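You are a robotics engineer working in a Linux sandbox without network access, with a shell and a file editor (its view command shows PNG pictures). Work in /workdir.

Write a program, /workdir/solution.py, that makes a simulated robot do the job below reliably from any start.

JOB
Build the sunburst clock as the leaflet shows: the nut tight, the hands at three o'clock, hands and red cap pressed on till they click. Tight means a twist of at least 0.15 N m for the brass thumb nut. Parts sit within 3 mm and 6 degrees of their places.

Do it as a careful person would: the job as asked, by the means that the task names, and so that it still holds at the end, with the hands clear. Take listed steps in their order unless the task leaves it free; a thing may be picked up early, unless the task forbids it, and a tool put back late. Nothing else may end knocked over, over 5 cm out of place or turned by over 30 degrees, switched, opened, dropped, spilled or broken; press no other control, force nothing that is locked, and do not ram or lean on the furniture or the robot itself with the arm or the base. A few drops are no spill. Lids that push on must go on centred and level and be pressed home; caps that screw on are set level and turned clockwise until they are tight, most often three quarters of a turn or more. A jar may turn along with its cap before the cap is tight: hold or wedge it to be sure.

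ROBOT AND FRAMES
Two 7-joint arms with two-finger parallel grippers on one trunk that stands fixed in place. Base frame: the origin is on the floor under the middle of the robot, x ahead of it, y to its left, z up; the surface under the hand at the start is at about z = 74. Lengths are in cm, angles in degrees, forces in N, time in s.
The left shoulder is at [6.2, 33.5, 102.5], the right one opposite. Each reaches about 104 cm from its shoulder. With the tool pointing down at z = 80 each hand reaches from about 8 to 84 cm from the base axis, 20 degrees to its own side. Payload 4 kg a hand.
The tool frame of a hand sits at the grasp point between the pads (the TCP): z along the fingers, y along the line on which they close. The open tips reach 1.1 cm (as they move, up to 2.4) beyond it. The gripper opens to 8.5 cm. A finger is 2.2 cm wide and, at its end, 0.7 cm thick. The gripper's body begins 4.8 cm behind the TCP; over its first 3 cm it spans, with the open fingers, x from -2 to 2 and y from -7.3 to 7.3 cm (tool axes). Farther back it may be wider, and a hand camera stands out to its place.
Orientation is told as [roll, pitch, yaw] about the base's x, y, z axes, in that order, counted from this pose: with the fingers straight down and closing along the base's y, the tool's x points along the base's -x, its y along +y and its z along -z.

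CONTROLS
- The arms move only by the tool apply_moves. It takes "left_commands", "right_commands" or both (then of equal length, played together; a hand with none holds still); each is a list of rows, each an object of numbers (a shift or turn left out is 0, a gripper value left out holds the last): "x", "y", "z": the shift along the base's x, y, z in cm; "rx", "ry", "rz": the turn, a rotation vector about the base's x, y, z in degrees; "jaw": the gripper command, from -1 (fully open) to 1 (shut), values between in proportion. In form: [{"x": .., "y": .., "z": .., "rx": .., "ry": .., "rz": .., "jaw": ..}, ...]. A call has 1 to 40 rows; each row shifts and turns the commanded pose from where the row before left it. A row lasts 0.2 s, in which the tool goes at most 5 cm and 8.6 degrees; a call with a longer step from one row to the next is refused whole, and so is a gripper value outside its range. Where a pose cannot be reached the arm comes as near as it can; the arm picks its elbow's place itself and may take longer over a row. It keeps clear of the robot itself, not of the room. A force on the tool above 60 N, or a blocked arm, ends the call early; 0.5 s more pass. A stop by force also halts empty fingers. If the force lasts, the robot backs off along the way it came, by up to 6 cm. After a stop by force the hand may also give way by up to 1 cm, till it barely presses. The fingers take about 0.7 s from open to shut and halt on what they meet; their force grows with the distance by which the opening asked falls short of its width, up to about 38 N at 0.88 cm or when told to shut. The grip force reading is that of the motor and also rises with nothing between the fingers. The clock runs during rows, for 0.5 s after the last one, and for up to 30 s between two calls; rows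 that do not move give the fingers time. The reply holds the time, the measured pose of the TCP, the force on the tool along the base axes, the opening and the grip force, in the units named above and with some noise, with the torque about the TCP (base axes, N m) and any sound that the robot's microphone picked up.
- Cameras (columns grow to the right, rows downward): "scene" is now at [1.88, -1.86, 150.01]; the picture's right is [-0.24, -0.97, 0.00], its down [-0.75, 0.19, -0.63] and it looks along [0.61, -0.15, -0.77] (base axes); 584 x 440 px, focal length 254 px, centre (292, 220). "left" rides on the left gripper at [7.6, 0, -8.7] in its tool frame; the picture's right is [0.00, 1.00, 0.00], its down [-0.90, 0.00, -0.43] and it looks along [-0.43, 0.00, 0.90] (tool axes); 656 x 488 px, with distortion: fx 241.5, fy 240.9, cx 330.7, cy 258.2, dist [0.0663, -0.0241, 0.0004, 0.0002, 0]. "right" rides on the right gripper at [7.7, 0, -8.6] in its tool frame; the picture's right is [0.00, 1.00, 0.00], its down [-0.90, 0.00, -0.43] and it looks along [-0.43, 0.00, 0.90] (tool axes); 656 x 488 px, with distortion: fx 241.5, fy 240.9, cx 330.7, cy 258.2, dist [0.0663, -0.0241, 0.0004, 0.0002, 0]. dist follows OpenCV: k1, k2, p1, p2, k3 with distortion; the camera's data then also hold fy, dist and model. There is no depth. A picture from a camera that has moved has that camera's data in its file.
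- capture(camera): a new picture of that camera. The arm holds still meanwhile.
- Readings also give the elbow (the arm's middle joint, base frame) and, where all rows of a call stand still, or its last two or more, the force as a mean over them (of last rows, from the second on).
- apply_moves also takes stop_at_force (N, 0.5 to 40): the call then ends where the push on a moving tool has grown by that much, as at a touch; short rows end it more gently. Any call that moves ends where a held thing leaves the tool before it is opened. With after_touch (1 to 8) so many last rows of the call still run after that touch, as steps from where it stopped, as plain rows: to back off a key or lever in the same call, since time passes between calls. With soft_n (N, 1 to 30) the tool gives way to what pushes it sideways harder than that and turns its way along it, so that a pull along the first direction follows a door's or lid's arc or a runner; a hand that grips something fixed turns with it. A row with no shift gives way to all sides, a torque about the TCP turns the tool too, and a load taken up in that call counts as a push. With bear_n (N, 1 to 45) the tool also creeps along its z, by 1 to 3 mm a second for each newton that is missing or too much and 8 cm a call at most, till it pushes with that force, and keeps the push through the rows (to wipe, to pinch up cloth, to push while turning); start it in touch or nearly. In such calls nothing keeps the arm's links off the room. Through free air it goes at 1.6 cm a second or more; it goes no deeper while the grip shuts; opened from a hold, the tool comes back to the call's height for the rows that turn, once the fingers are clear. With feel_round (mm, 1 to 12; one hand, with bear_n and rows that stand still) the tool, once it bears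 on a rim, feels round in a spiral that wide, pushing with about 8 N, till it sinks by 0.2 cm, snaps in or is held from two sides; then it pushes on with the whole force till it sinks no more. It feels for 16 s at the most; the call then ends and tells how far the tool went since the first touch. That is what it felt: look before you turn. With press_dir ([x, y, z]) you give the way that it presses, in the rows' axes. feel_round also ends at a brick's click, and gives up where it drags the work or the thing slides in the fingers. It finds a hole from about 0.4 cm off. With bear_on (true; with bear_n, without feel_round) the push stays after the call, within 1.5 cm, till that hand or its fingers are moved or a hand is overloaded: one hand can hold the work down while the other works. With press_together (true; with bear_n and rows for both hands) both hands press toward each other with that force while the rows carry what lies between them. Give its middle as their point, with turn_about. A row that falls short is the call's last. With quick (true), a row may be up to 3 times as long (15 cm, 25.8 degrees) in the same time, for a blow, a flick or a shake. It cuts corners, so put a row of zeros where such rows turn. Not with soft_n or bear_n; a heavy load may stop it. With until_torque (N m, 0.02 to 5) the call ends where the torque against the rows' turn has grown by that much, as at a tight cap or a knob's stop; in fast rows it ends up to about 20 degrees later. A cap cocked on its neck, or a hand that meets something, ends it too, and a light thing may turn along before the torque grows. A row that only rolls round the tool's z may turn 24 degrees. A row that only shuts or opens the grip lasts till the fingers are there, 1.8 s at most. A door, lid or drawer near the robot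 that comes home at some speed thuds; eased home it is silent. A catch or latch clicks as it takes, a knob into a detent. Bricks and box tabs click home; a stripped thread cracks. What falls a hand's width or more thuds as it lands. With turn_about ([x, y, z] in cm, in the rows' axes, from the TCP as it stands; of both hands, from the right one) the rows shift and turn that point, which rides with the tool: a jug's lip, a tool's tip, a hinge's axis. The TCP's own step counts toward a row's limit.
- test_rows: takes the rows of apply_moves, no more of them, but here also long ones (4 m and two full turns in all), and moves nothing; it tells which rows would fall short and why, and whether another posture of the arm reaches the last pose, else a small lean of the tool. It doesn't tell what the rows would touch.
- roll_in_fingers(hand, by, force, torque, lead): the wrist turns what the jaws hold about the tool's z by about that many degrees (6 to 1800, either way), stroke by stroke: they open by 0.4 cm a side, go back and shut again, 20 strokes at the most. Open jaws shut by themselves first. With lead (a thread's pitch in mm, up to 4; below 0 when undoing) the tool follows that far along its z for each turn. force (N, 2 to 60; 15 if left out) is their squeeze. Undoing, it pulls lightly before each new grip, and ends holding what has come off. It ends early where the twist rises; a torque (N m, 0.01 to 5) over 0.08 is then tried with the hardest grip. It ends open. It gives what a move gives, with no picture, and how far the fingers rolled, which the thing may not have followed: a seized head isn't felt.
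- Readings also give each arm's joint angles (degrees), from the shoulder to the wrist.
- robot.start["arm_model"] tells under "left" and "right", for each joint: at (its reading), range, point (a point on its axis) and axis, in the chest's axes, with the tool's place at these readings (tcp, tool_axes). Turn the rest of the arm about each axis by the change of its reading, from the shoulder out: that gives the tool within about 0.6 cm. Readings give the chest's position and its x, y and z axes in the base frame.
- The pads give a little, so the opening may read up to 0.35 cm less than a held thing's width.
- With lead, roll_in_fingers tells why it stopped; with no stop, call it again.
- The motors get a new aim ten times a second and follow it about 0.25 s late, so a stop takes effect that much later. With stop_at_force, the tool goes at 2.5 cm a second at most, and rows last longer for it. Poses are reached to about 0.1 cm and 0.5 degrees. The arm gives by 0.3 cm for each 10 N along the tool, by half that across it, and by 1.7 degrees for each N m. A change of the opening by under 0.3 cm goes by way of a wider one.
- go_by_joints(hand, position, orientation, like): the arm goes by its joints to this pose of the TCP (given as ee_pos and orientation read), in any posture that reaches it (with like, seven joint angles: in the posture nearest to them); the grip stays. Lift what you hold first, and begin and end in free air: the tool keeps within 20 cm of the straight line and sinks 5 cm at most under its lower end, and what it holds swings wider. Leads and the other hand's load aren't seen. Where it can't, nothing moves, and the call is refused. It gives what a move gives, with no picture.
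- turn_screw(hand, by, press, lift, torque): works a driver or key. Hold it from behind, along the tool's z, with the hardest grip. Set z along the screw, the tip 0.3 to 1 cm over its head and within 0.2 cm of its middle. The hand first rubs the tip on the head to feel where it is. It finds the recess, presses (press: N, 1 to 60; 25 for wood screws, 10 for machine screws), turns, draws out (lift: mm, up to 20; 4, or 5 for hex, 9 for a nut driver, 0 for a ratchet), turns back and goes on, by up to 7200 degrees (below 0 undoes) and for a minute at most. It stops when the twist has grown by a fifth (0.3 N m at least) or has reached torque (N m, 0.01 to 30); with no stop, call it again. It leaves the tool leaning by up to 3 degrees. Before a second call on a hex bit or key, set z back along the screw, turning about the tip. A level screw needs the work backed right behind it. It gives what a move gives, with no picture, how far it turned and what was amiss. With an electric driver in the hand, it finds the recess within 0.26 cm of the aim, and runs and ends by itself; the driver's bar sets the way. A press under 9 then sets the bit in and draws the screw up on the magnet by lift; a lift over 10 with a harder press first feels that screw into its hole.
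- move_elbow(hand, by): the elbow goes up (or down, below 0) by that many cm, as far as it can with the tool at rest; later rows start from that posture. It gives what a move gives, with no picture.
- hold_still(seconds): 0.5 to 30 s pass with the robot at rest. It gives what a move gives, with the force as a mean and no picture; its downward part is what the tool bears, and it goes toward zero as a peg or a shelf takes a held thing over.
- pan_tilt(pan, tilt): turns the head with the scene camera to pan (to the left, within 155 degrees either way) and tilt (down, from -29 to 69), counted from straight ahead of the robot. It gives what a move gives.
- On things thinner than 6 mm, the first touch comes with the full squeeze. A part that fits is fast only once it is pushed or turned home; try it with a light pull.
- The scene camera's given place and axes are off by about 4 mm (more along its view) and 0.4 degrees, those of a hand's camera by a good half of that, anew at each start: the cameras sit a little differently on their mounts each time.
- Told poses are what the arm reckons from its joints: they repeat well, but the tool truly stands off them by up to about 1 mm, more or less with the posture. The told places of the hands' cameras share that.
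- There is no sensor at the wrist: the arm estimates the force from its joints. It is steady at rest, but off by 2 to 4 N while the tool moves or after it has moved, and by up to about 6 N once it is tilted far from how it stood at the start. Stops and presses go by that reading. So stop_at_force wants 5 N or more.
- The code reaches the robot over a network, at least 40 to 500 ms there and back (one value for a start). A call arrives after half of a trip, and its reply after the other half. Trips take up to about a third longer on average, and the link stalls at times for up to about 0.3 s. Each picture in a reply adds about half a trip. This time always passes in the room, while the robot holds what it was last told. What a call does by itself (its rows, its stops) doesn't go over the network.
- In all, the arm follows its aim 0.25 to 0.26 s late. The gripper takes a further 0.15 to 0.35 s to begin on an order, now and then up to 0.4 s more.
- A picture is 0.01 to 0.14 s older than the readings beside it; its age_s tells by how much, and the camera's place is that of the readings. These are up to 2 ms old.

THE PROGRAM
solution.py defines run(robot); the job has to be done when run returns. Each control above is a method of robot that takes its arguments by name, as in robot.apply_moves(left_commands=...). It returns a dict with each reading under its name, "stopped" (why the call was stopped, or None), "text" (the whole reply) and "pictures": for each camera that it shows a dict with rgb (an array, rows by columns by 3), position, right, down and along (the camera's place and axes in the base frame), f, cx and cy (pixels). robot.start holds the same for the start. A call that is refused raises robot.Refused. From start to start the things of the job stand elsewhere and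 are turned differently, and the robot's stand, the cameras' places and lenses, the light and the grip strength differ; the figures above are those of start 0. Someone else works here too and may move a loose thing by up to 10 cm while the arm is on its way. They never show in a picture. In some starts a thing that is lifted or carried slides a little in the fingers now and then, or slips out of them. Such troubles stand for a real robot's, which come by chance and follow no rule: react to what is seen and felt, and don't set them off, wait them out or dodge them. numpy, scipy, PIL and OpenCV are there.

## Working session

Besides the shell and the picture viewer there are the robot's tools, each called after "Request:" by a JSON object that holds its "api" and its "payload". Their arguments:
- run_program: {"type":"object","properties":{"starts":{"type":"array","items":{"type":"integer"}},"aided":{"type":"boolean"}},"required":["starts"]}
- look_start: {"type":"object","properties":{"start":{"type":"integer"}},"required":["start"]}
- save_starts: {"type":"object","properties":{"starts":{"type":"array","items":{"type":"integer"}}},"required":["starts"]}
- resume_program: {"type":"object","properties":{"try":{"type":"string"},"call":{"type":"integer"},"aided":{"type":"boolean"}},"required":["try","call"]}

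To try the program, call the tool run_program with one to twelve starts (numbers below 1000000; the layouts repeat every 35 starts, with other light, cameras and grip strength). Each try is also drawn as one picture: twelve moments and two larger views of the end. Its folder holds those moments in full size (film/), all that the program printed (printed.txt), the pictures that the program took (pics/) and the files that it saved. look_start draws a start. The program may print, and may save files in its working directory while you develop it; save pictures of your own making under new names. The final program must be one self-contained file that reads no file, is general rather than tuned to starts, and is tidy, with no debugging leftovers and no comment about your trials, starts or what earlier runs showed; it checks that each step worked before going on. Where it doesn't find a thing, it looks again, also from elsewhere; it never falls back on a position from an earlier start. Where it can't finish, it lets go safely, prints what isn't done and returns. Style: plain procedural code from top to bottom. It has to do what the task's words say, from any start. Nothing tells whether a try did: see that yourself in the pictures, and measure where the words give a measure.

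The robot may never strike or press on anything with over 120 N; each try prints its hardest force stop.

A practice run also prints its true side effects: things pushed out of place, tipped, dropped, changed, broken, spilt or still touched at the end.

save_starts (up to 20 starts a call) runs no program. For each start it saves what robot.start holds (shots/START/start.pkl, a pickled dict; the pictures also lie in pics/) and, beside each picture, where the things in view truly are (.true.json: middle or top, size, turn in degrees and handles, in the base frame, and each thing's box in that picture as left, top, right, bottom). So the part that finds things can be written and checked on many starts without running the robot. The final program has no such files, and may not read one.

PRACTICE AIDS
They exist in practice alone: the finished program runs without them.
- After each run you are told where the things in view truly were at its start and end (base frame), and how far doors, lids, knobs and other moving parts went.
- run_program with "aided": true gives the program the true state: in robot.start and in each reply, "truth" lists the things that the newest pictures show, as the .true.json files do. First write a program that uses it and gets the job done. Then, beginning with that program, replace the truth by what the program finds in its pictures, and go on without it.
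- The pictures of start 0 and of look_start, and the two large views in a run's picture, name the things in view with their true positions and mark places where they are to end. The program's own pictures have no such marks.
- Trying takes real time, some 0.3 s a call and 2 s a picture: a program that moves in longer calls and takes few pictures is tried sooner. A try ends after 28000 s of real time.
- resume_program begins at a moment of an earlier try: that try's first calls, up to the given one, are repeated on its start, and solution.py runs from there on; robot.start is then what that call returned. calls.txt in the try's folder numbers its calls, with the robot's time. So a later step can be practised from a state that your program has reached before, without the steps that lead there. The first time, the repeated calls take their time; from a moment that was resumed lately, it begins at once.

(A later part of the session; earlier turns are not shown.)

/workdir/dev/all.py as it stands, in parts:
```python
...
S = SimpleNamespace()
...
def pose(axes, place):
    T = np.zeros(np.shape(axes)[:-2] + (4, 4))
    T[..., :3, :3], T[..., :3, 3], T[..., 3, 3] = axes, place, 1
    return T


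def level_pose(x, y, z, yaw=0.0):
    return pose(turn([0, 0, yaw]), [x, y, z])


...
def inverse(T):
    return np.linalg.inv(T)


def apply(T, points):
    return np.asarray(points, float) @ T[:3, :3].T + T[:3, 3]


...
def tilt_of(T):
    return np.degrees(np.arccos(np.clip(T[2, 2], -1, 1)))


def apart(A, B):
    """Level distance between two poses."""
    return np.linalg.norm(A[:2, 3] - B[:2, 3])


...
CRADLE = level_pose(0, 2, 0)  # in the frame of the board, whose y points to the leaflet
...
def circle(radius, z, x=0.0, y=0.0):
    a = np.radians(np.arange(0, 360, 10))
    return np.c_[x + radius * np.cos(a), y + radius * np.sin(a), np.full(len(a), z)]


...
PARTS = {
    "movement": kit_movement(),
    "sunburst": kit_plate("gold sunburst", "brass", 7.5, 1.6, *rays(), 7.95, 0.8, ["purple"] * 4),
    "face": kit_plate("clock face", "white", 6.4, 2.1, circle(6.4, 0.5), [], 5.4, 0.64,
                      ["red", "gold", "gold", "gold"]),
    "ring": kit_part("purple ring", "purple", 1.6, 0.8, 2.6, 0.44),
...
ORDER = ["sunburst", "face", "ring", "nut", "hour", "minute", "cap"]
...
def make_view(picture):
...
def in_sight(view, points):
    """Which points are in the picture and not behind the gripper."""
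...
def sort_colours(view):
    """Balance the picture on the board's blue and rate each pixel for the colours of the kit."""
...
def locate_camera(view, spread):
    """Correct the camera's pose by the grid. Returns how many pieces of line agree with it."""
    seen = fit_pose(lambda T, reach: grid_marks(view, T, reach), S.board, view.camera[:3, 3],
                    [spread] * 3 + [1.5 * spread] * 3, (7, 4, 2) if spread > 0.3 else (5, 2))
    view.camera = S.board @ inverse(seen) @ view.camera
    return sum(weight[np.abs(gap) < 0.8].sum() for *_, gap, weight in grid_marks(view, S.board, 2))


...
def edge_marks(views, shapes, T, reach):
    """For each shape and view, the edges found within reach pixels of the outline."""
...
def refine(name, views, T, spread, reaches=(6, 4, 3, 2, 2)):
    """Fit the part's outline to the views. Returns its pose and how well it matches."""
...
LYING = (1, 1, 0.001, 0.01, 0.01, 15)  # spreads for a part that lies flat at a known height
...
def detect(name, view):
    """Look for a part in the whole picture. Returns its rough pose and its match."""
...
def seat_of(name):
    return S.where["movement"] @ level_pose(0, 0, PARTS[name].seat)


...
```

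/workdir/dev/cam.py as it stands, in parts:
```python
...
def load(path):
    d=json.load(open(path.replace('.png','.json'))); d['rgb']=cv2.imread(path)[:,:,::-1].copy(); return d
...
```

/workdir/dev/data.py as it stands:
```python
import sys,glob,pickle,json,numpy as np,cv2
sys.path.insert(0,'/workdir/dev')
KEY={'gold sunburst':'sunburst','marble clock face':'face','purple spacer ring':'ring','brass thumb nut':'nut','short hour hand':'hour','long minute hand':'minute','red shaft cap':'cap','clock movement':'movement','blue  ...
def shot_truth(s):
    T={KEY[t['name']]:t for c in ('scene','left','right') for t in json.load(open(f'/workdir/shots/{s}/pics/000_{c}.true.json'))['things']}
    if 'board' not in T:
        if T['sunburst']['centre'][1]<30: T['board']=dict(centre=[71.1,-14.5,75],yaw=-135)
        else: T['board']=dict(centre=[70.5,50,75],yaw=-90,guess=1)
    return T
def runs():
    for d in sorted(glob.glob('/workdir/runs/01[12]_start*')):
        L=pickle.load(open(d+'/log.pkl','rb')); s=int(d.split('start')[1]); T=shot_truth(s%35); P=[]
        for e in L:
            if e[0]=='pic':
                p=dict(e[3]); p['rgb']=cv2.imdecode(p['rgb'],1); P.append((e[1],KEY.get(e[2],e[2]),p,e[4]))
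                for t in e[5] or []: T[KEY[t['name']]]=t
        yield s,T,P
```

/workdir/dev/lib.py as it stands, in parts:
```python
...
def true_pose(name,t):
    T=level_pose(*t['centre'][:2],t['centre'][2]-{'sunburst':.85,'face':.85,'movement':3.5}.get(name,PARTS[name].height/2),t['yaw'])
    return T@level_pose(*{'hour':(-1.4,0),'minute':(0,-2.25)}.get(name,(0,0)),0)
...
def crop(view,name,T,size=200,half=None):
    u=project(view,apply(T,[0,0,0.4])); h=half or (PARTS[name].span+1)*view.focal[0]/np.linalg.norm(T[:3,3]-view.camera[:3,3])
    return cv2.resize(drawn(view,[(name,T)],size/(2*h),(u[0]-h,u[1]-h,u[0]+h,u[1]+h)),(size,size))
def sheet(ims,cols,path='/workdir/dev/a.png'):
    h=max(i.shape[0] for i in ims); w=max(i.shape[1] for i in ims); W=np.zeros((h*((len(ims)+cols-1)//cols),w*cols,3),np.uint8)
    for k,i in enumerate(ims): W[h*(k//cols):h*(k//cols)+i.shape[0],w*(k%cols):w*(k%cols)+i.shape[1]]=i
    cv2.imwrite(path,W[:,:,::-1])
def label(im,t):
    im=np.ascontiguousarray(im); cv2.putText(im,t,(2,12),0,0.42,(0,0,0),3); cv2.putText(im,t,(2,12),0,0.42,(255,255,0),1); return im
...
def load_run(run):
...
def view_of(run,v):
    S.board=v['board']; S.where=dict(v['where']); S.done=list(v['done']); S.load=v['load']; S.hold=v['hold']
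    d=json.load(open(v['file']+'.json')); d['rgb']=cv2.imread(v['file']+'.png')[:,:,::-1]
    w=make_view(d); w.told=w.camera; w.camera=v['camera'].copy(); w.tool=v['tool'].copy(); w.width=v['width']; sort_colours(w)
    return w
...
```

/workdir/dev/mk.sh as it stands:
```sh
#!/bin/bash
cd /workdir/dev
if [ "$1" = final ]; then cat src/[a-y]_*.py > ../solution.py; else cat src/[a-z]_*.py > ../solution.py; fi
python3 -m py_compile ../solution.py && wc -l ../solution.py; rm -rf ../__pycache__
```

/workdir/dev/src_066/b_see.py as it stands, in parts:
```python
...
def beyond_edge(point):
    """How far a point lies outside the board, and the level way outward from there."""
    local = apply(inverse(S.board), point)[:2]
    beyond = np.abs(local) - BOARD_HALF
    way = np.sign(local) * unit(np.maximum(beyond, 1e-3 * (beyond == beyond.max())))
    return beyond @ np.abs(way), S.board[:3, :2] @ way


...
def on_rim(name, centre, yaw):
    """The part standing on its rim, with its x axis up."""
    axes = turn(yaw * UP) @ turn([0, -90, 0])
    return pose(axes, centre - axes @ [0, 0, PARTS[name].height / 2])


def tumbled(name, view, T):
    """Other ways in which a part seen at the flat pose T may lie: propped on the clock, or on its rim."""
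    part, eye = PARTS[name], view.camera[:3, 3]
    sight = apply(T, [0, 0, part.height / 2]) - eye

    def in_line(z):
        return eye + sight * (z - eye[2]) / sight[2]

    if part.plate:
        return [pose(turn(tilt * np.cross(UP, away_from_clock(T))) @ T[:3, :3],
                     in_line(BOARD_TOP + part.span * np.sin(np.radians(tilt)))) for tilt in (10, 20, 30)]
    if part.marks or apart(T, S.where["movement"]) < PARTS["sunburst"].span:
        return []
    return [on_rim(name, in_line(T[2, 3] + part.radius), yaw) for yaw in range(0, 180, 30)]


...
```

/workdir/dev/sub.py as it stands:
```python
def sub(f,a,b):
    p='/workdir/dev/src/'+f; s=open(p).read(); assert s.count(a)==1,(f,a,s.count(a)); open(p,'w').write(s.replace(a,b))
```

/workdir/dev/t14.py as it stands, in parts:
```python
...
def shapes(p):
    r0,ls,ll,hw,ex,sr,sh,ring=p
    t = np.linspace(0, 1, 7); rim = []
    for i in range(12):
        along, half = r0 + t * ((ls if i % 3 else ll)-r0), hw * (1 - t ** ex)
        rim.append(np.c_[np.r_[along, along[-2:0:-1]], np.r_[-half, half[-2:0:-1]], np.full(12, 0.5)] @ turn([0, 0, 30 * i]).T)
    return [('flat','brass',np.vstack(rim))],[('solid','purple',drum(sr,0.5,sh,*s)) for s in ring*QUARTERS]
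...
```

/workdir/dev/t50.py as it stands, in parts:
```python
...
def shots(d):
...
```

```bash
cd /workdir/dev && cat > t51.py <<'E'
from lib import *
import sys
run='067_start73030'
calls=[l.split() for l in open(f'/workdir/runs/{run}/calls.txt')]; caps=[int(c[0]) for c in calls if c[3]=='capture']
files=sorted([f[:-5] for f in glob.glob(f'/workdir/runs/{run}/pics/*.json') if not f.endswith('.true.json') and '/000_' not in f],key=lambda f:int(f.split('/')[-1].split('_')[0])); m=dict(zip(caps,files))
S.board=level_pose(65.5,55,74.8,-90)
S.where={'movement':S.board@CRADLE}; S.done=['sunburst','face','ring']; S.load=None
for n in S.done: S.where[n]=seat_of(n)
def view(c):
    d=json.load(open(m[c]+'.json')); d['rgb']=cv2.imread(m[c]+'.png')[:,:,::-1]
    w=make_view(d); w.told=w.camera
    s=np.sin(np.radians(25.5)); k=np.cos(np.radians(25.5))
    lens=pose(np.array([[0,1,0],[-k,0,-s],[-s,0,k]]).T,[7.6,0,-8.7])
    w.tool=w.camera@inverse(lens); w.width=8.5; sort_colours(w); n=locate_camera(w,0.4); return w,n
if __name__=='__main__':
  ims=[]
  for c in [126,129]+[c for c in caps if 141<=c<=254]:
    w,n=view(c); out=[]
    for S.troubles in (0,1):
        T,s=detect('nut',w); out.append(f"{s:.2f} {None if T is None else (np.round(T[:3,3],1).tolist(),round(tilt_of(T)))}")
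    Tt,st=refine('nut',[w],level_pose(66.7,24.5,74.8),LYING)
    print(c,n,out,'true fit %.2f'%st)
    if T is not None: ims.append(label(crop(w,'nut',T,200,35),f'{c} {s:.2f}'))
  sheet(ims[:30],6)
E
python3 t51.py
```

```text
126 366.0 ['0.70 ([66.7, 24.5, 74.8], 0)', '0.72 ([47.4, 17.9, 76.1], 95)'] true fit 0.70
129 390.0 ['0.67 ([66.7, 24.5, 74.8], 0)', '0.67 ([66.7, 24.5, 74.8], 0)'] true fit 0.67
141 432.0 ['0.68 ([66.7, 24.5, 74.8], 0)', '0.72 ([47.7, 22.1, 76.1], 96)'] true fit 0.68
144 122.0 ['0.24 ([49.4, 10.0, 74.0], 0)', '0.49 ([49.2, 21.5, 74.9], 76)'] true fit 0.00
147 215.0 ['0.54 ([66.6, 24.6, 74.8], 0)', '0.65 ([48.9, 35.6, 75.4], 88)'] true fit 0.67
150 227.0 ['0.23 ([49.7, 12.2, 74.8], 0)', '0.49 ([48.1, 25.3, 74.4], 108)'] true fit 0.00
153 195.0 ['0.32 ([59.7, 53.2, 76.9], 0)', '0.46 ([44.2, 53.4, 75.6], 83)'] true fit 0.00
156 176.0 ['0.29 ([46.9, 51.8, 74.0], 0)', '0.77 ([49.2, 24.1, 76.0], 89)'] true fit 0.00
159 162.0 ['0.16 ([49.7, 21.8, 74.8], 0)', '0.16 ([49.7, 21.8, 74.8], 0)'] true fit 0.00
162 257.0 ['0.64 ([66.6, 24.5, 74.8], 0)', '0.65 ([49.2, 33.0, 74.9], 81)'] true fit 0.64
167 237.0 ['0.36 ([60.4, 50.4, 76.9], 0)', '0.65 ([48.0, 15.5, 73.7], 102)'] true fit 0.00
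170 124.0 ['0.23 ([49.4, 9.9, 74.0], 0)', '0.50 ([48.4, 17.5, 75.4], 103)'] true fit 0.00
173 215.0 ['0.32 ([71.3, 56.0, 77.4], 0)', '0.60 ([48.6, 33.2, 83.1], 80)'] true fit 0.00
176 301.0 ['0.32 ([57.9, 54.2, 76.9], 0)', '0.60 ([49.3, 63.7, 75.5], 78)'] true fit 0.00
179 285.0 ['0.38 ([60.3, 59.5, 76.9], 0)', '0.55 ([46.8, 72.4, 80.9], 76)'] true fit 0.00
182 320.0 ['0.39 ([59.7, 52.2, 76.9], 0)', '0.52 ([48.9, 71.6, 75.5], 65)'] true fit 0.00
185 272.0 ['0.39 ([70.4, 62.2, 76.9], 0)', '0.73 ([49.1, 57.4, 75.5], 86)'] true fit 0.00
188 256.0 ['0.22 ([60.8, 58.7, 76.9], 0)', '0.22 ([60.8, 58.7, 76.9], 0)'] true fit 0.00
193 264.0 ['0.25 ([60.8, 58.7, 76.9], 0)', '0.25 ([60.8, 58.7, 76.9], 0)'] true fit 0.00
196 179.0 ['0.36 ([59.6, 51.7, 76.9], 0)', '0.73 ([47.1, 57.4, 73.8], 100)'] true fit 0.00
199 206.0 ['0.31 ([47.9, 46.5, 74.0], 0)', '0.72 ([49.2, 71.0, 75.6], 82)'] true fit 0.00
202 242.0 ['0.35 ([59.8, 52.3, 76.9], 0)', '0.50 ([48.4, 62.9, 75.3], 103)'] true fit 0.00
205 286.0 ['0.31 ([60.3, 59.5, 76.9], 0)', '0.58 ([80.2, 69.7, 76.7], 152)'] true fit 0.00
208 319.0 ['0.38 ([59.7, 52.2, 76.9], 0)', '0.49 ([48.9, 72.3, 75.3], 65)'] true fit 0.00
211 280.0 ['0.34 ([68.9, 63.2, 74.8], 0)', '0.70 ([49.0, 58.4, 75.6], 86)'] true fit 0.00
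214 244.0 ['0.21 ([57.8, 55.1, 76.9], 0)', '0.56 ([48.2, 75.9, 74.7], 107)'] true fit 0.00
219 212.0 ['0.16 ([49.7, 65.9, 74.8], 0)', '0.46 ([49.1, 77.0, 74.3], 73)'] true fit 0.00
222 206.0 ['0.37 ([60.3, 59.7, 76.9], 0)', '0.46 ([46.8, 67.2, 75.1], 81)'] true fit 0.00
225 254.0 ['0.23 ([47.2, 55.8, 74.0], 0)', '0.73 ([48.3, 75.4, 75.4], 94)'] true fit 0.00
228 263.0 ['0.30 ([59.9, 51.6, 76.9], 0)', '0.72 ([48.6, 37.5, 76.5], 103)'] true fit 0.00
231 280.0 ['0.25 ([66.4, 45.7, 76.9], 0)', '0.72 ([48.9, 50.1, 77.3], 91)'] true fit 0.00
234 285.0 ['0.28 ([60.8, 51.2, 76.9], 0)', '0.63 ([49.1, 17.1, 74.4], 73)'] true fit 0.00
237 97.0 ['0.22 ([49.4, 9.7, 74.0], 0)', '0.47 ([48.2, 37.9, 74.8], 104)'] true fit 0.00
240 206.0 ['0.65 ([66.6, 24.5, 74.8], 0)', '0.74 ([49.2, 32.4, 75.8], 83)'] true fit 0.65
245 237.0 ['0.34 ([60.3, 57.4, 76.9], 0)', '0.73 ([48.9, 15.5, 73.5], 78)'] true fit 0.00
248 263.0 ['0.64 ([66.6, 24.5, 74.8], 0)', '0.64 ([66.6, 24.5, 74.8], 0)'] true fit 0.64
251 352.0 ['0.78 ([66.7, 24.5, 74.8], 0)', '0.78 ([66.7, 24.5, 74.8], 0)'] true fit 0.78
254 411.0 ['0.66 ([66.7, 24.5, 74.8], 0)', '0.66 ([66.7, 24.5, 74.8], 0)'] true fit 0.66
```

View /workdir/dev/a.png

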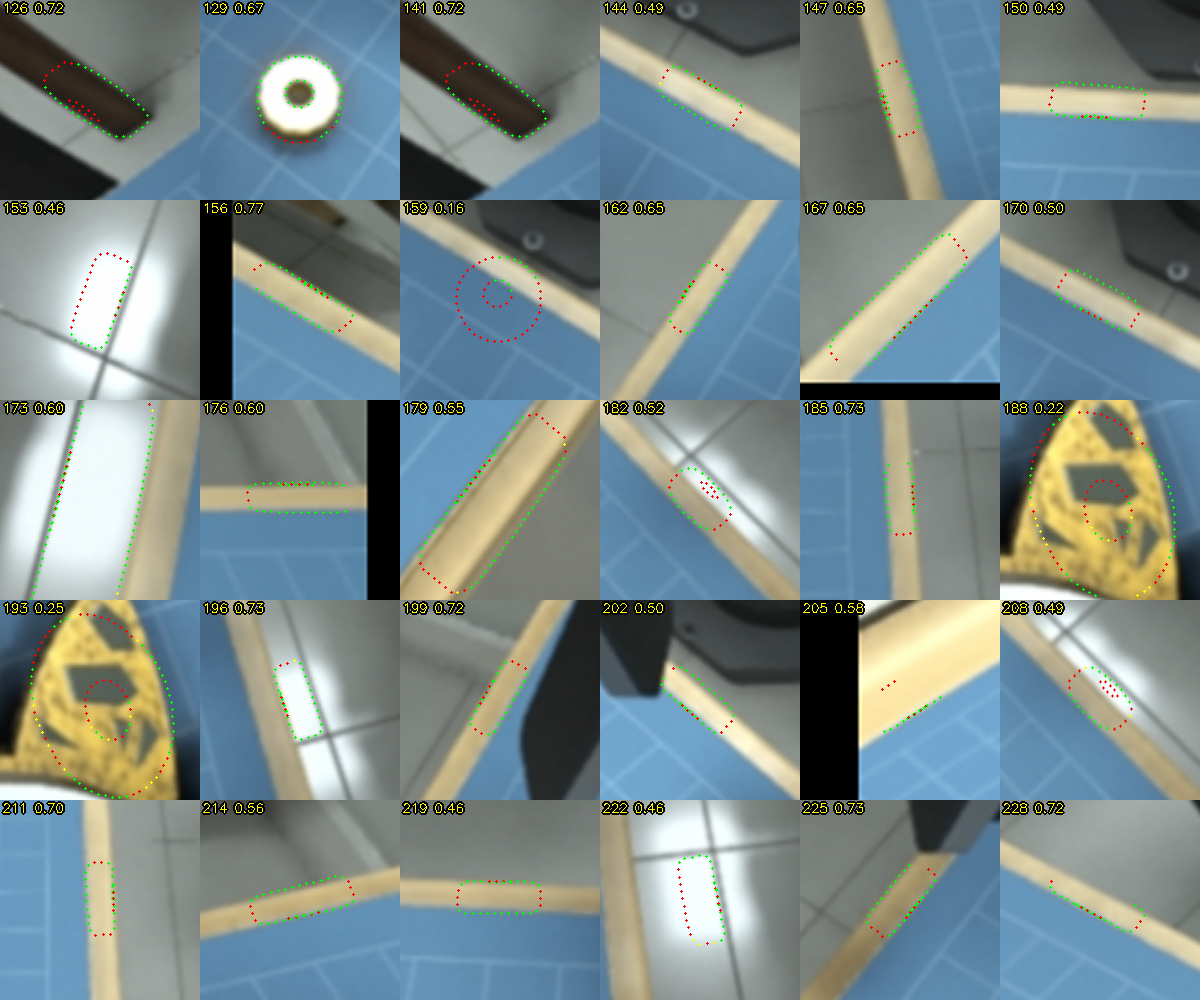

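```bash
cd /workdir/dev && cat > t52.py <<'E'
from lib import *
import os
for p in sorted(glob.glob('/workdir/runs/*/views.pkl')):
    run=p.split('/')[-2]
    try: V=pickle.load(open(p,'rb'))
    except Exception as e: print(run,'bad'); continue
    hits=[(v['call'],n,np.round(T[:3,3],1).tolist()) for v in V for n,T in v.get('where',{}).items() if n in ('ring','nut','cap') and tilt_of(T)>60]
    if hits: print(run,len(hits),hits[:3],hits[-1])
E
python3 t52.py; cat src/z_log.py
```

```text
013_start14 1 [(232, 'nut', [62.6, 39.7, 79.2])] (232, 'nut', [62.6, 39.7, 79.2])
027_start84 6 [(273, 'nut', [69.0, 35.7, 77.7]), (287, 'nut', [69.1, 35.7, 77.6]), (301, 'nut', [69.0, 35.7, 77.6])] (357, 'nut', [68.9, 35.7, 77.6])
031_start34 5 [(435, 'cap', [64.7, -19.3, 75.4]), (455, 'cap', [64.8, -19.3, 75.7]), (458, 'cap', [64.8, -19.3, 75.7])] (496, 'cap', [64.8, -19.3, 75.7])
031_start84 3 [(245, 'nut', [69.0, 35.8, 77.7]), (259, 'nut', [68.9, 35.8, 77.7]), (273, 'nut', [69.0, 35.8, 77.7])] (273, 'nut', [69.0, 35.8, 77.7])
033_start145 9 [(21, 'cap', [64.3, 15.8, 76.1]), (27, 'cap', [63.8, 16.0, 75.5]), (30, 'cap', [63.8, 16.0, 75.5])] (99, 'cap', [65.2, 12.5, 76.2])
035_start145 26 [(37, 'ring', [56.1, 1.4, 76.7]), (40, 'ring', [56.1, 1.4, 76.7]), (43, 'ring', [55.4, 2.7, 76.0])] (543, 'cap', [61.8, 9.6, 76.2])


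# ---- development logging
import pickle, time, traceback
_KEY={'gold sunburst':'sunburst','marble clock face':'face','purple spacer ring':'ring','brass thumb nut':'nut','short hour hand':'hour','long minute hand':'minute','red shaft cap':'cap','clock movement':'movement'}
_D=SimpleNamespace(truth={},calls=0,views=[],depth=0,lines=[],last={},handled=None)
def _p(*a):
    line=' '.join(str(x) for x in a); _D.lines.append('%3d %5.0f '%(_D.calls,S.reply.get('t',0))+'  '*_D.depth+line)
def _true(name):
    t=_D.truth.get(name)
    if not t: return None
    return t
def _cmp(name,T):
    t=_true(name); c=apply(T,{'hour':(1.4,0,.4),'minute':(0,2.25,.4),'sunburst':(0,0,.85),'face':(0,0,.85),'movement':(0,0,3.5)}.get(name,(0,0,PARTS[name].height/2)))
    s='%s yaw %.1f tilt %.1f'%(c.round(2),yaw_of(T),tilt_of(T))
    if t: s+=' | true %s %s %s err %s'%(t['centre'],t['yaw'],t['tilt'],(c-t['centre']).round(2))
    return s
class _Proxy:
    def __init__(self,r): self._r=r; self.start=r.start; self.Refused=r.Refused
    def __getattr__(self,k):
        f=getattr(self._r,k)
        def g(**a):
            _D.calls+=1
            try: r=f(**a)
            except self._r.Refused as e: _p('REFUSED',k,e); raise
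            if k=='capture':
                _D.truth={_KEY.get(t['name']):t for t in r.get('truth') or []}
                for n,t in _D.truth.items():
                    if n in _D.last and n and n!=_D.handled and np.linalg.norm(np.subtract(t['centre'],_D.last[n][0]))>0.8:
                        _p('MOVED',n,_D.last[n][0],'call',_D.last[n][1],'->',t['centre'],t['tilt'])
                    _D.last[n]=(t['centre'],_D.calls)
                if not S.load and _D.handled in _D.truth: _D.handled=None
            if S.load: _D.handled=S.load
            if r.get(S.hand+'_gripper_force',0)>10: _D.g=r[S.hand+'_gripper_force']
            if k=='capture': pass
            elif r.get('stopped') or r.get('heard') or k=='roll_in_fingers':
                _p('~',k[:5],str(r.get('stopped')).split(';')[0].replace('the force on the tool changed by as much as was asked','force').replace('stopped in ',''),r.get('heard'),r.get('fingers rolled',''),r[S.hand+'_ee_pos'],'F',r[S.hand+'_force'],'M',r[S.hand+'_moment'],'w',r[S.hand+'_grip_width'])
            return r
        return g
def _wrap(name,after=None,quiet=False):
    f=globals()[name]
    def g(*a,**k):
        if not quiet: _p(name,*[x for x in a if isinstance(x,(str,bool,int))]); _D.depth+=1
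        try: r=f(*a,**k)
        except Trouble as e:
            if not getattr(e,'shown',0): _p('TROUBLE',e); e.shown=1
            raise
        finally:
            if not quiet: _D.depth-=1
        if after:
            t=after(r,*a)
            if t: _p(' ',name,'->',t)
        return r
    globals()[name]=g
def _keep(v,*a):
    d=(v.tool@inverse(S.bias[S.hand]@v.told@inverse(S.lens[S.hand])))
    _D.views.append(dict(call=_D.calls,hand=S.hand,camera=v.camera,tool=v.tool,width=v.width,truth=_D.truth,load=S.load,hold=getattr(S,'hold',None),where=dict(S.where),done=list(S.done),board=S.board))
    _D.drift=(apply(d,v.tool[:3,3])-v.tool[:3,3]).round(2)
def _rq(r,name,*a): _D.q=r[1]
_wrap('look',_keep,True); _wrap('refine',_rq,True); _wrap('refine_turned',_rq,True)
_wrap('unfold',lambda r:str(reading('joint angles')),True)
_wrap('find_board',lambda r:'%s %.0f'%(S.board[:3,3],yaw_of(S.board)),True)
_wrap('calibrate',lambda r,v:'%s bias %s %.2f mount %s %s'%(S.hand,(apply(S.bias[S.hand],S.board[:3,3])-S.board[:3,3]).round(2),yaw_of(S.bias[S.hand]),S.mount[S.hand][:3,3].round(2),turn_of(S.mount[S.hand][:3,:3]).round(2)),True)
_wrap('find_movement',lambda r,*a:_cmp('movement',S.where['movement'])+' q %.2f board yaw %.1f'%(_D.q,yaw_of(S.board)),True)
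_wrap('survey',lambda r,n:str({k:apply(inverse(S.board),S.where[k][:3,3])[:2].round().tolist() if k in S.where else None for k in n}),True)
_wrap('measure',lambda r,n,*a:_cmp(n,r[0])+' q %.2f'%r[1],True)
_wrap('plan',lambda r,n,c:'%s lean %.0f roll %.0f %s'%(r[0],np.degrees(np.arccos(min(1,-r[1][2,2]))),posture(r[0],S.where[n]@r[1])[2],'seat' if on_shaft(r[2]) else apply(inverse(S.board),r[2][:3,3])[:2].round()),True)
_wrap('plan_righting',lambda r,n:'%s roll %.0f to %s'%(r[0],posture(r[0],S.where[n]@r[1])[2],apply(inverse(S.board),r[2][:3,3])[:2].round()),True)
_wrap('take_hold',lambda r,n,g:'w %s q %.2f drift %s'%(reading('grip_width'),_D.q,_D.drift),True)
def _held(r):
    h=min(apply(S.hold,PARTS[S.load].handles),key=np.linalg.norm)
    return _cmp(S.load,load_pose())+' q %.2f h %s d %s'%(_D.q,h.round(2),_D.drift)
_wrap('check_load',_held,True)
_wrap('lower',lambda r,*a:'gap %.2f z %.2f'%(r,load_pose()[2,3]),True)
_wrap('is_seated',lambda r,n,*a:str(r)+' '+_cmp(n,S.where[n])+' q %.2f'%_D.q,True)
_wrap('twist_nut',lambda r:'%.2f g %s'%(r,_D.g),True)
_wrap('inspect',None,True); _wrap('go_to_see',None,True)
for _n in ('bring','recover','tighten','press_home','set_down'): _wrap(_n)
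_run=run
def run(robot):
    t0=time.process_time()
    try: _run(_Proxy(robot))
    except Exception: _D.lines.append(traceback.format_exc()); print(traceback.format_exc()[-600:])
    finally:
        open('log.txt','w').write('\n'.join(_D.lines)+'\n'); pickle.dump(_D.views,open('views.pkl','wb'))
        print('done',S.done,'t %.0f cpu %.0f calls %d'%(S.reply.get('t',0),time.process_time()-t0,_D.calls)); print('\n'.join([' '.join(l.split())[:110] for l in _D.lines if 'TROUBLE' in l or 'REFUSED' in l or '-> False' in l or 'MOVED' in l if 'slipped' not in l and 'drop' not in l][:5]))
```

```bash
cd /workdir/dev && cat > t53.py <<'E'
from lib import *
import t51, lib
from multiprocessing import Pool
def weakest(name,view,T):
    marks=edge_marks([view],PARTS[name].shapes[:1],T,2)
    if not marks: return 0
    _,_,n,gap,w=marks[0]; w=w*np.exp(-0.5*(gap/1.2)**2)
    return np.linalg.eigvals(np.linalg.solve(n.T@n+1e-6*np.eye(2)+0.5*np.eye(2),n.T*w@n)).real.min()
def false_case(c):
    w,n=t51.view(c); S.troubles=1
    T,s=detect('nut',w)
    return (c,round(s,2),round(tilt_of(T)),round(weakest('nut',w,T),2),np.round(T[:2,3]).tolist())
def true_case(a):
    run,v,name=a
    w=view_of(run,v); S.troubles=1
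    T,s=detect(name,w)
    if T is None: return None
    t=v['truth'].get(name)
    return (run,v['call'],name,round(s,2),round(tilt_of(T)),round(weakest(name,w,T),2),None if not t else (round(float(np.linalg.norm(apply(T,[0,0,PARTS[name].height/2])[:2]-t['centre'][:2])),1),t['tilt']))
if __name__=='__main__':
    with Pool(4) as p:
        for r in p.map(false_case,[c for c in t51.caps if 126<=c<=254 and c not in (132,135)]): print(r)
    jobs=[]
    for run in ('031_start34','033_start145','035_start145','027_start84'):
        for v in load_run(run):
            for name in ('ring','nut','cap'):
                t=v['truth'].get(name)
                if t and t['tilt']>50 and not v['load'] and np.linalg.norm(v['tool'][:2,3]-t['centre'][:2])<8 and v['width']>8: jobs.append((run,v,name))
    print(len(jobs))
    with Pool(4) as p:
        for r in p.map(true_case,jobs[:70]): print(r)
E
nproc; OMP_NUM_THREADS=1 python3 t53.py
```

```text
2
(126, np.float64(0.72), 95, np.float64(0.46), [47.0, 18.0])
(129, np.float64(0.67), 0, np.float64(0.51), [67.0, 25.0])
(141, np.float64(0.72), 96, np.float64(0.42), [48.0, 22.0])
(144, np.float64(0.49), 76, np.float64(0.23), [49.0, 22.0])
(147, np.float64(0.65), 88, np.float64(0.09), [49.0, 36.0])
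(150, np.float64(0.49), 108, np.float64(0.15), [48.0, 25.0])
(153, np.float64(0.46), 83, np.float64(0.42), [44.0, 53.0])
(156, np.float64(0.77), 89, np.float64(0.08), [49.0, 24.0])
(159, np.float64(0.16), 0, np.float64(0.02), [50.0, 22.0])
(162, np.float64(0.65), 81, np.float64(0.2), [49.0, 33.0])
(167, np.float64(0.65), 102, np.float64(0.11), [48.0, 16.0])
(170, np.float64(0.5), 103, np.float64(0.19), [48.0, 18.0])
(173, np.float64(0.6), 80, np.float64(0.06), [49.0, 33.0])
(176, np.float64(0.6), 78, np.float64(0.26), [49.0, 64.0])
(179, np.float64(0.55), 76, np.float64(0.04), [47.0, 72.0])
(182, np.float64(0.52), 65, np.float64(0.15), [49.0, 72.0])
(185, np.float64(0.73), 86, np.float64(0.12), [49.0, 57.0])
(188, np.float64(0.22), 0, np.float64(0.17), [61.0, 59.0])
(193, np.float64(0.25), 0, np.float64(0.22), [61.0, 59.0])
(196, np.float64(0.73), 100, np.float64(0.54), [47.0, 57.0])
(199, np.float64(0.72), 82, np.float64(0.15), [49.0, 71.0])
(202, np.float64(0.5), 103, np.float64(0.27), [48.0, 63.0])
(205, np.float64(0.58), 152, np.float64(0.34), [80.0, 70.0])
(208, np.float64(0.49), 65, np.float64(0.11), [49.0, 72.0])
(211, np.float64(0.7), 86, np.float64(0.08), [49.0, 58.0])
(214, np.float64(0.56), 107, np.float64(0.15), [48.0, 76.0])
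(219, np.float64(0.46), 73, np.float64(0.14), [49.0, 77.0])
(222, np.float64(0.46), 81, np.float64(0.42), [47.0, 67.0])
(225, np.float64(0.73), 94, np.float64(0.15), [48.0, 75.0])
(228, np.float64(0.72), 103, np.float64(0.17), [49.0, 38.0])
(231, np.float64(0.72), 91, np.float64(0.07), [49.0, 50.0])
(234, np.float64(0.63), 73, np.float64(0.2), [49.0, 17.0])
(237, np.float64(0.47), 104, np.float64(0.13), [48.0, 38.0])
(240, np.float64(0.74), 83, np.float64(0.15), [49.0, 32.0])
(245, np.float64(0.73), 78, np.float64(0.1), [49.0, 16.0])
(248, np.float64(0.64), 0, np.float64(0.49), [67.0, 25.0])
(251, np.float64(0.78), 0, np.float64(0.62), [67.0, 25.0])
(254, np.float64(0.66), 0, np.float64(0.5), [67.0, 25.0])
Traceback (most recent call last):
  File "/workdir/dev/t53.py", line 25, in <module>
    for v in load_run(run):
             ~~~~~~~~^^^^^
  File "/workdir/dev/lib.py", line 38, in load_run
    assert len(caps)==len(files),(len(caps),len(files))
           ^^^^^^^^^^^^^^^^^^^^^
AssertionError: (87, 33)
```

```bash
cd /workdir/dev && python3 - <<'E'
import sys
sys.argv=['x']
exec(open('t50.py').read().split('for pat')[0])
for run,a,b in (('067_start73022',143,194),('067_start73028',220,259),('067_start73029',57,96),('068_start73036',148,202),('068_start73040',70,137),('066_start73018',89,127),('066_start73012',57,90)):
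    P,_,_=shots('/workdir/runs/'+run)
    print(run,' | '.join(f"{p[0]}: {p[2][0]:.0f},{p[2][1]:.0f},{p[2][2]:.0f}" for p in P if a<=p[0]<=b)); print()
E
python3 - <<'E'
import re
s=open('/workdir/dev/src/b_see.py').read()
i=s.index('def tumbled'); print(s[i:i+900])
E
```

```text
067_start73022 143: 61,-38,78 | 145: 69,-12,85 | 148: 69,-12,81 | 155: 71,-18,88 | 158: 70,-15,88 | 161: 71,-19,89 | 164: 70,-14,89 | 167: 69,-20,83 | 170: 69,-20,80 | 172: 68,-20,81 | 179: 71,-18,88 | 182: 70,-15,88 | 185: 58,-15,85 | 188: 57,-13,85 | 191: 58,-13,80 | 194: 59,-13,77

067_start73028 220: 59,-17,77 | 223: 73,-16,85 | 226: 72,-16,83 | 233: 72,-17,89 | 236: 71,-15,89 | 239: 45,-31,86 | 242: 44,-27,86 | 245: 46,-29,80 | 250: 45,-31,86 | 253: 48,-36,86 | 256: 50,-38,80 | 259: 50,-38,77

067_start73029 57: 64,68,78 | 60: 67,58,86 | 63: 67,58,81 | 70: 65,52,89 | 73: 66,47,89 | 76: 63,31,87 | 79: 63,26,87 | 82: 63,23,81 | 87: 63,31,87 | 90: 69,26,87 | 93: 69,24,81 | 96: 69,24,78

068_start73036 148: 58,8,77 | 150: 62,40,85 | 159: 61,41,87 | 162: 62,39,87 | 165: 69,-1,85 | 168: 68,-3,85 | 172: 56,8,89 | 175: 56,8,89 | 178: 57,8,89 | 181: 70,-4,80 | 184: 70,-4,77 | 186: 60,8,78 | 193: 60,9,85 | 196: 59,8,85 | 199: 61,8,80 | 202: 61,8,77

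068_start73040 70: 71,20,78 | 73: 62,34,85 | 76: 63,35,81 | 83: 61,41,88 | 86: 61,38,88 | 89: 71,0,85 | 92: 71,-2,85 | 96: 56,8,89 | 99: 56,8,89 | 102: 57,8,89 | 105: 74,-3,80 | 108: 74,-3,77 | 110: 60,8,78 | 117: 60,9,85 | 120: 59,7,85 | 123: 60,8,80 | 128: 60,9,85 | 131: 65,3,85 | 134: 67,3,80 | 137: 67,3,77

066_start73018 89: 51,-48,78 | 91: 68,-12,85 | 94: 69,-12,81 | 101: 71,-18,88 | 104: 70,-15,88 | 107: 45,-21,85 | 110: 44,-19,85 | 113: 46,-19,80 | 118: 45,-21,85 | 121: 48,-16,85 | 124: 50,-16,80 | 127: 50,-16,77

066_start73012 57: 62,-16,77 | 59: 57,-12,78 | 65: 56,-13,85 | 68: 55,-11,85 | 72: 58,-18,89 | 75: 58,-18,89 | 78: 58,-18,89 | 81: 87,16,86 | 84: 85,9,86 | 87: 86,10,81 | 90: 86,10,78

def tumbled(name, view, T):
    """Other ways in which a part seen at the flat pose T may lie: propped on the clock, or on its rim."""
    part, eye = PARTS[name], view.camera[:3, 3]
    sight = apply(T, [0, 0, part.height / 2]) - eye

    def in_line(z):
        return eye + sight * (z - eye[2]) / sight[2]

    if part.plate:
        return [pose(turn(tilt * np.cross(UP, away_from_clock(T))) @ T[:3, :3],
                     in_line(BOARD_TOP + part.span * np.sin(np.radians(tilt)))) for tilt in (10, 20, 30)]
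    if part.marks or apart(T, S.where["movement"]) < PARTS["sunburst"].span:
        return []
    return [on_rim(name, in_line(T[2, 3] + part.radius), yaw) for yaw in range(0, 180, 30)]


def detect(name, view):
    """Look for a part in the whole picture. Returns its rough pose and its match."""
    part, step = PARTS[name], 0.5 if PARTS[name].radius > 2 else 0.2
    spots = board
```

```bash
cd /workdir/dev && python3 - <<'E'
from sub import sub
sub('b_see.py','''        return []
    return [on_rim(name''','''        return []
    if part.colour == "brass" and beyond_edge(T[:3, 3])[0] > -1.5:  # bare wood and glare pass for a brass rim
        return []
    return [on_rim(name''')
E
OMP_NUM_THREADS=1 python3 t51.py | cut -c1-120
ls -d ../runs/06[0-5]_*/views.pkl | wc -l; ls -d ../runs/06[0-5]_*/views.pkl | sed 's/.*runs.//; s/.views.pkl//' | tr '\n' ' '
```

```text
126 366.0 ['0.70 ([66.7, 24.5, 74.8], 0)', '0.70 ([66.7, 24.5, 74.8], 0)'] true fit 0.70
129 390.0 ['0.67 ([66.7, 24.5, 74.8], 0)', '0.67 ([66.7, 24.5, 74.8], 0)'] true fit 0.67
141 432.0 ['0.68 ([66.7, 24.5, 74.8], 0)', '0.68 ([66.7, 24.5, 74.8], 0)'] true fit 0.68
144 122.0 ['0.24 ([49.4, 10.0, 74.0], 0)', '0.24 ([49.4, 10.0, 74.0], 0)'] true fit 0.00
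147 215.0 ['0.54 ([66.6, 24.6, 74.8], 0)', '0.54 ([66.6, 24.6, 74.8], 0)'] true fit 0.67
150 227.0 ['0.23 ([49.7, 12.2, 74.8], 0)', '0.23 ([49.7, 12.2, 74.8], 0)'] true fit 0.00
153 195.0 ['0.32 ([59.7, 53.2, 76.9], 0)', '0.32 ([59.7, 53.2, 76.9], 0)'] true fit 0.00
156 176.0 ['0.29 ([46.9, 51.8, 74.0], 0)', '0.29 ([46.9, 51.8, 74.0], 0)'] true fit 0.00
159 162.0 ['0.16 ([49.7, 21.8, 74.8], 0)', '0.16 ([49.7, 21.8, 74.8], 0)'] true fit 0.00
162 257.0 ['0.64 ([66.6, 24.5, 74.8], 0)', '0.64 ([66.6, 24.5, 74.8], 0)'] true fit 0.64
167 237.0 ['0.36 ([60.4, 50.4, 76.9], 0)', '0.36 ([60.4, 50.4, 76.9], 0)'] true fit 0.00
170 124.0 ['0.23 ([49.4, 9.9, 74.0], 0)', '0.23 ([49.4, 9.9, 74.0], 0)'] true fit 0.00
173 215.0 ['0.32 ([71.3, 56.0, 77.4], 0)', '0.32 ([71.3, 56.0, 77.4], 0)'] true fit 0.00
176 301.0 ['0.32 ([57.9, 54.2, 76.9], 0)', '0.32 ([57.9, 54.2, 76.9], 0)'] true fit 0.00
179 285.0 ['0.38 ([60.3, 59.5, 76.9], 0)', '0.38 ([60.3, 59.5, 76.9], 0)'] true fit 0.00
182 320.0 ['0.39 ([59.7, 52.2, 76.9], 0)', '0.39 ([59.7, 52.2, 76.9], 0)'] true fit 0.00
185 272.0 ['0.39 ([70.4, 62.2, 76.9], 0)', '0.39 ([70.4, 62.2, 76.9], 0)'] true fit 0.00
188 256.0 ['0.22 ([60.8, 58.7, 76.9], 0)', '0.22 ([60.8, 58.7, 76.9], 0)'] true fit 0.00
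193 264.0 ['0.25 ([60.8, 58.7, 76.9], 0)', '0.25 ([60.8, 58.7, 76.9], 0)'] true fit 0.00
196 179.0 ['0.36 ([59.6, 51.7, 76.9], 0)', '0.36 ([59.6, 51.7, 76.9], 0)'] true fit 0.00
199 206.0 ['0.31 ([47.9, 46.5, 74.0], 0)', '0.31 ([47.9, 46.5, 74.0], 0)'] true fit 0.00
202 242.0 ['0.35 ([59.8, 52.3, 76.9], 0)', '0.35 ([59.8, 52.3, 76.9], 0)'] true fit 0.00
205 286.0 ['0.31 ([60.3, 59.5, 76.9], 0)', '0.31 ([60.3, 59.5, 76.9], 0)'] true fit 0.00
208 319.0 ['0.38 ([59.7, 52.2, 76.9], 0)', '0.38 ([59.7, 52.2, 76.9], 0)'] true fit 0.00
211 280.0 ['0.34 ([68.9, 63.2, 74.8], 0)', '0.34 ([68.9, 63.2, 74.8], 0)'] true fit 0.00
214 244.0 ['0.21 ([57.8, 55.1, 76.9], 0)', '0.21 ([57.8, 55.1, 76.9], 0)'] true fit 0.00
219 212.0 ['0.16 ([49.7, 65.9, 74.8], 0)', '0.16 ([49.7, 65.9, 74.8], 0)'] true fit 0.00
222 206.0 ['0.37 ([60.3, 59.7, 76.9], 0)', '0.37 ([60.3, 59.7, 76.9], 0)'] true fit 0.00
225 254.0 ['0.23 ([47.2, 55.8, 74.0], 0)', '0.23 ([47.2, 55.8, 74.0], 0)'] true fit 0.00
228 263.0 ['0.30 ([59.9, 51.6, 76.9], 0)', '0.30 ([59.9, 51.6, 76.9], 0)'] true fit 0.00
231 280.0 ['0.25 ([66.4, 45.7, 76.9], 0)', '0.25 ([66.4, 45.7, 76.9], 0)'] true fit 0.00
234 285.0 ['0.28 ([60.8, 51.2, 76.9], 0)', '0.28 ([60.8, 51.2, 76.9], 0)'] true fit 0.00
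237 97.0 ['0.22 ([49.4, 9.7, 74.0], 0)', '0.22 ([49.4, 9.7, 74.0], 0)'] true fit 0.00
240 206.0 ['0.65 ([66.6, 24.5, 74.8], 0)', '0.65 ([66.6, 24.5, 74.8], 0)'] true fit 0.65
245 237.0 ['0.34 ([60.3, 57.4, 76.9], 0)', '0.34 ([60.3, 57.4, 76.9], 0)'] true fit 0.00
248 263.0 ['0.64 ([66.6, 24.5, 74.8], 0)', '0.64 ([66.6, 24.5, 74.8], 0)'] true fit 0.64
251 352.0 ['0.78 ([66.7, 24.5, 74.8], 0)', '0.78 ([66.7, 24.5, 74.8], 0)'] true fit 0.78
254 411.0 ['0.66 ([66.7, 24.5, 74.8], 0)', '0.66 ([66.7, 24.5, 74.8], 0)'] true fit 0.66
12
065_start70002 065_start71021 065_start71023 065_start71024 065_start71025 065_start72034 065_start72040 065_start72042 065_start72044 065_start72048 065_start72053 065_start72056 
```

```bash
cd /workdir/dev && cat > t54.py <<'E'
from lib import *
from multiprocessing import Pool
import collections
def case(a):
    run,v,name,t=a
    w=view_of(run,v); S.troubles=1
    T,s=detect(name,w)
    P=true_pose(name,t)
    visible=in_sight(w,apply(P,circle(PARTS[name].radius,0.5))).mean()
    if T is None: return run,v['call'],name,0,0,99,visible,None
    return run,v['call'],name,round(float(s),2),round(tilt_of(T)),round(float(apart(T,P)),1),round(float(visible),1),np.round(apply(inverse(S.board),T[:3,3]),1).tolist()
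if __name__=='__main__':
    jobs=[]
    for p in sorted(glob.glob('/workdir/runs/065_*/views.pkl')):
        run=p.split('/')[-2]
        for v in load_run(run):
            if v['load'] or v['width']<8 or 'movement' not in v['where']: continue
            for name in ORDER:
                t=v['truth'].get(name)
                if t and name not in v['done'] and t['tilt']<10 and np.linalg.norm(v['tool'][:2,3]-t['centre'][:2])<(9 if not PARTS[name].plate else 12) and np.linalg.norm(np.subtract(t['centre'][:2],v['where']['movement'][:2,3]))>4:
                    jobs.append((run,v,name,t))
    print(len(jobs),collections.Counter(j[2] for j in jobs),flush=True)
    with Pool(2) as p: R=p.map(case,jobs,4)
    for r in R:
        thr=0.25 if PARTS[r[2]].plate else 0.4
        if r[3]>thr and (r[5]>1.0 or r[4]>15): print('FALSE',r)
    print('missed',[(r[0][-5:],r[1],r[2],r[3]) for r in R if r[6]>0.9 and r[3]<=(0.25 if PARTS[r[2]].plate else 0.4)])
E
time OMP_NUM_THREADS=1 OPENBLAS_NUM_THREADS=1 timeout 400 python3 t54.py
```

```text
343 Counter({'cap': 69, 'sunburst': 52, 'face': 51, 'hour': 50, 'minute': 48, 'nut': 37, 'ring': 36})
missed []
real	1m0.756s
user	1m53.790s
sys	0m4.175s
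```

```bash
cd /workdir/dev && cat > t55.py <<'E'
from t54 import *
import random
if __name__=='__main__':
    jobs=[]
    for p in sorted(glob.glob('/workdir/runs/065_*/views.pkl')):
        run=p.split('/')[-2]; last={}
        for v in load_run(run):
            last.update(v['truth'])
            if v['load'] or v['width']<8 or 'movement' not in v['where']: continue
            todo=[n for n in ORDER if n not in v['done']]
            for name in todo[:2]:
                t=last.get(name)
                if t and t['tilt']<10 and np.linalg.norm(v['tool'][:2,3]-t['centre'][:2])>12 and np.linalg.norm(np.subtract(t['centre'][:2],v['where']['movement'][:2,3]))>4 and name in v['where'] and not np.linalg.norm((v['where'][name]-v['where']['movement'])[:2,3])<4:
                    jobs.append((run,v,name,t))
    random.seed(1); random.shuffle(jobs); jobs=jobs[:360]
    print(len(jobs),collections.Counter(j[2] for j in jobs),flush=True)
    with Pool(2) as p: R=p.map(case,jobs,4)
    for r in sorted(R,key=lambda r:r[2]):
        thr=0.25 if PARTS[r[2]].plate else 0.4
        if r[3]>thr and (r[5]>2.0): print('FALSE',r)
E
time OMP_NUM_THREADS=1 OPENBLAS_NUM_THREADS=1 timeout 400 python3 t55.py
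```

```text
360 Counter({'face': 101, 'hour': 70, 'minute': 54, 'sunburst': 39, 'nut': 37, 'ring': 35, 'cap': 24})
FALSE ('065_start72044', 52, 'face', 0.38, 46, 32.1, 0.3, [-6.0, -13.6, 2.3])
FALSE ('065_start72044', 31, 'face', 0.37, 46, 31.9, 0.0, [-6.5, -12.8, 3.1])
FALSE ('065_start71023', 253, 'minute', 0.43, 0, 45.4, 0.0, [-24.2, -17.0, 0.0])
FALSE ('065_start71023', 138, 'nut', 0.44, 0, 33.6, 0.0, [3.4, 8.1, 2.1])
FALSE ('065_start72048', 168, 'nut', 0.46, 0, 40.0, 0.0, [-4.1, -4.0, 2.1])
FALSE ('065_start72044', 105, 'nut', 0.47, 0, 30.4, 0.0, [3.9, -4.7, 2.1])
FALSE ('065_start72040', 110, 'nut', 0.44, 0, 33.1, 0.0, [3.2, 8.1, 2.1])
FALSE ('065_start72034', 148, 'nut', 0.41, 0, 44.0, 0.0, [-6.5, 5.7, 2.1])
FALSE ('065_start71025', 110, 'nut', 0.41, 0, 42.5, 0.0, [-6.4, 5.8, 2.1])
FALSE ('065_start70002', 191, 'nut', 0.48, 0, 45.8, 0.0, [-3.8, -4.2, 2.1])
FALSE ('065_start71023', 141, 'nut', 0.46, 0, 39.0, 0.6, [-3.7, -4.1, 2.1])
FALSE ('065_start72034', 151, 'nut', 0.46, 0, 40.4, 0.2, [-3.7, -4.0, 2.1])
FALSE ('065_start71025', 113, 'nut', 0.46, 0, 40.5, 0.0, [-4.0, -4.0, 2.1])
FALSE ('065_start72040', 113, 'nut', 0.44, 0, 40.3, 0.0, [-3.8, -4.1, 2.1])
FALSE ('065_start70002', 188, 'nut', 0.41, 0, 38.3, 0.0, [3.2, 8.1, 2.1])
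FALSE ('065_start72053', 164, 'nut', 0.44, 0, 45.3, 0.0, [-3.8, -4.0, 2.1])
FALSE ('065_start72048', 165, 'nut', 0.42, 0, 40.4, 0.0, [-6.5, 5.9, 2.1])
FALSE ('065_start72042', 208, 'nut', 0.44, 0, 25.4, 0.0, [3.2, 8.0, 2.1])
FALSE ('065_start71021', 142, 'nut', 0.43, 0, 38.6, 0.0, [3.2, 8.1, 2.1])
FALSE ('065_start72044', 108, 'nut', 0.44, 0, 38.0, 0.0, [-3.9, -4.3, 2.1])
FALSE ('065_start71021', 145, 'nut', 0.46, 0, 43.8, 0.0, [-3.7, -4.3, 2.1])
real	1m21.797s
user	2m36.144s
sys	0m4.006s
```

```bash
cd /workdir && dev/mk.sh final && diff solution.py dev/final_066.py; cp solution.py dev/final_069.py; cp -r dev/src dev/src_069; awk 'length>120' solution.py | wc -l
```

```text
1383 ../solution.py
564,565d563
<     if part.colour == "brass" and beyond_edge(T[:3, 3])[0] > -1.5:  # bare wood and glare pass for a brass rim
<         return []
0
```

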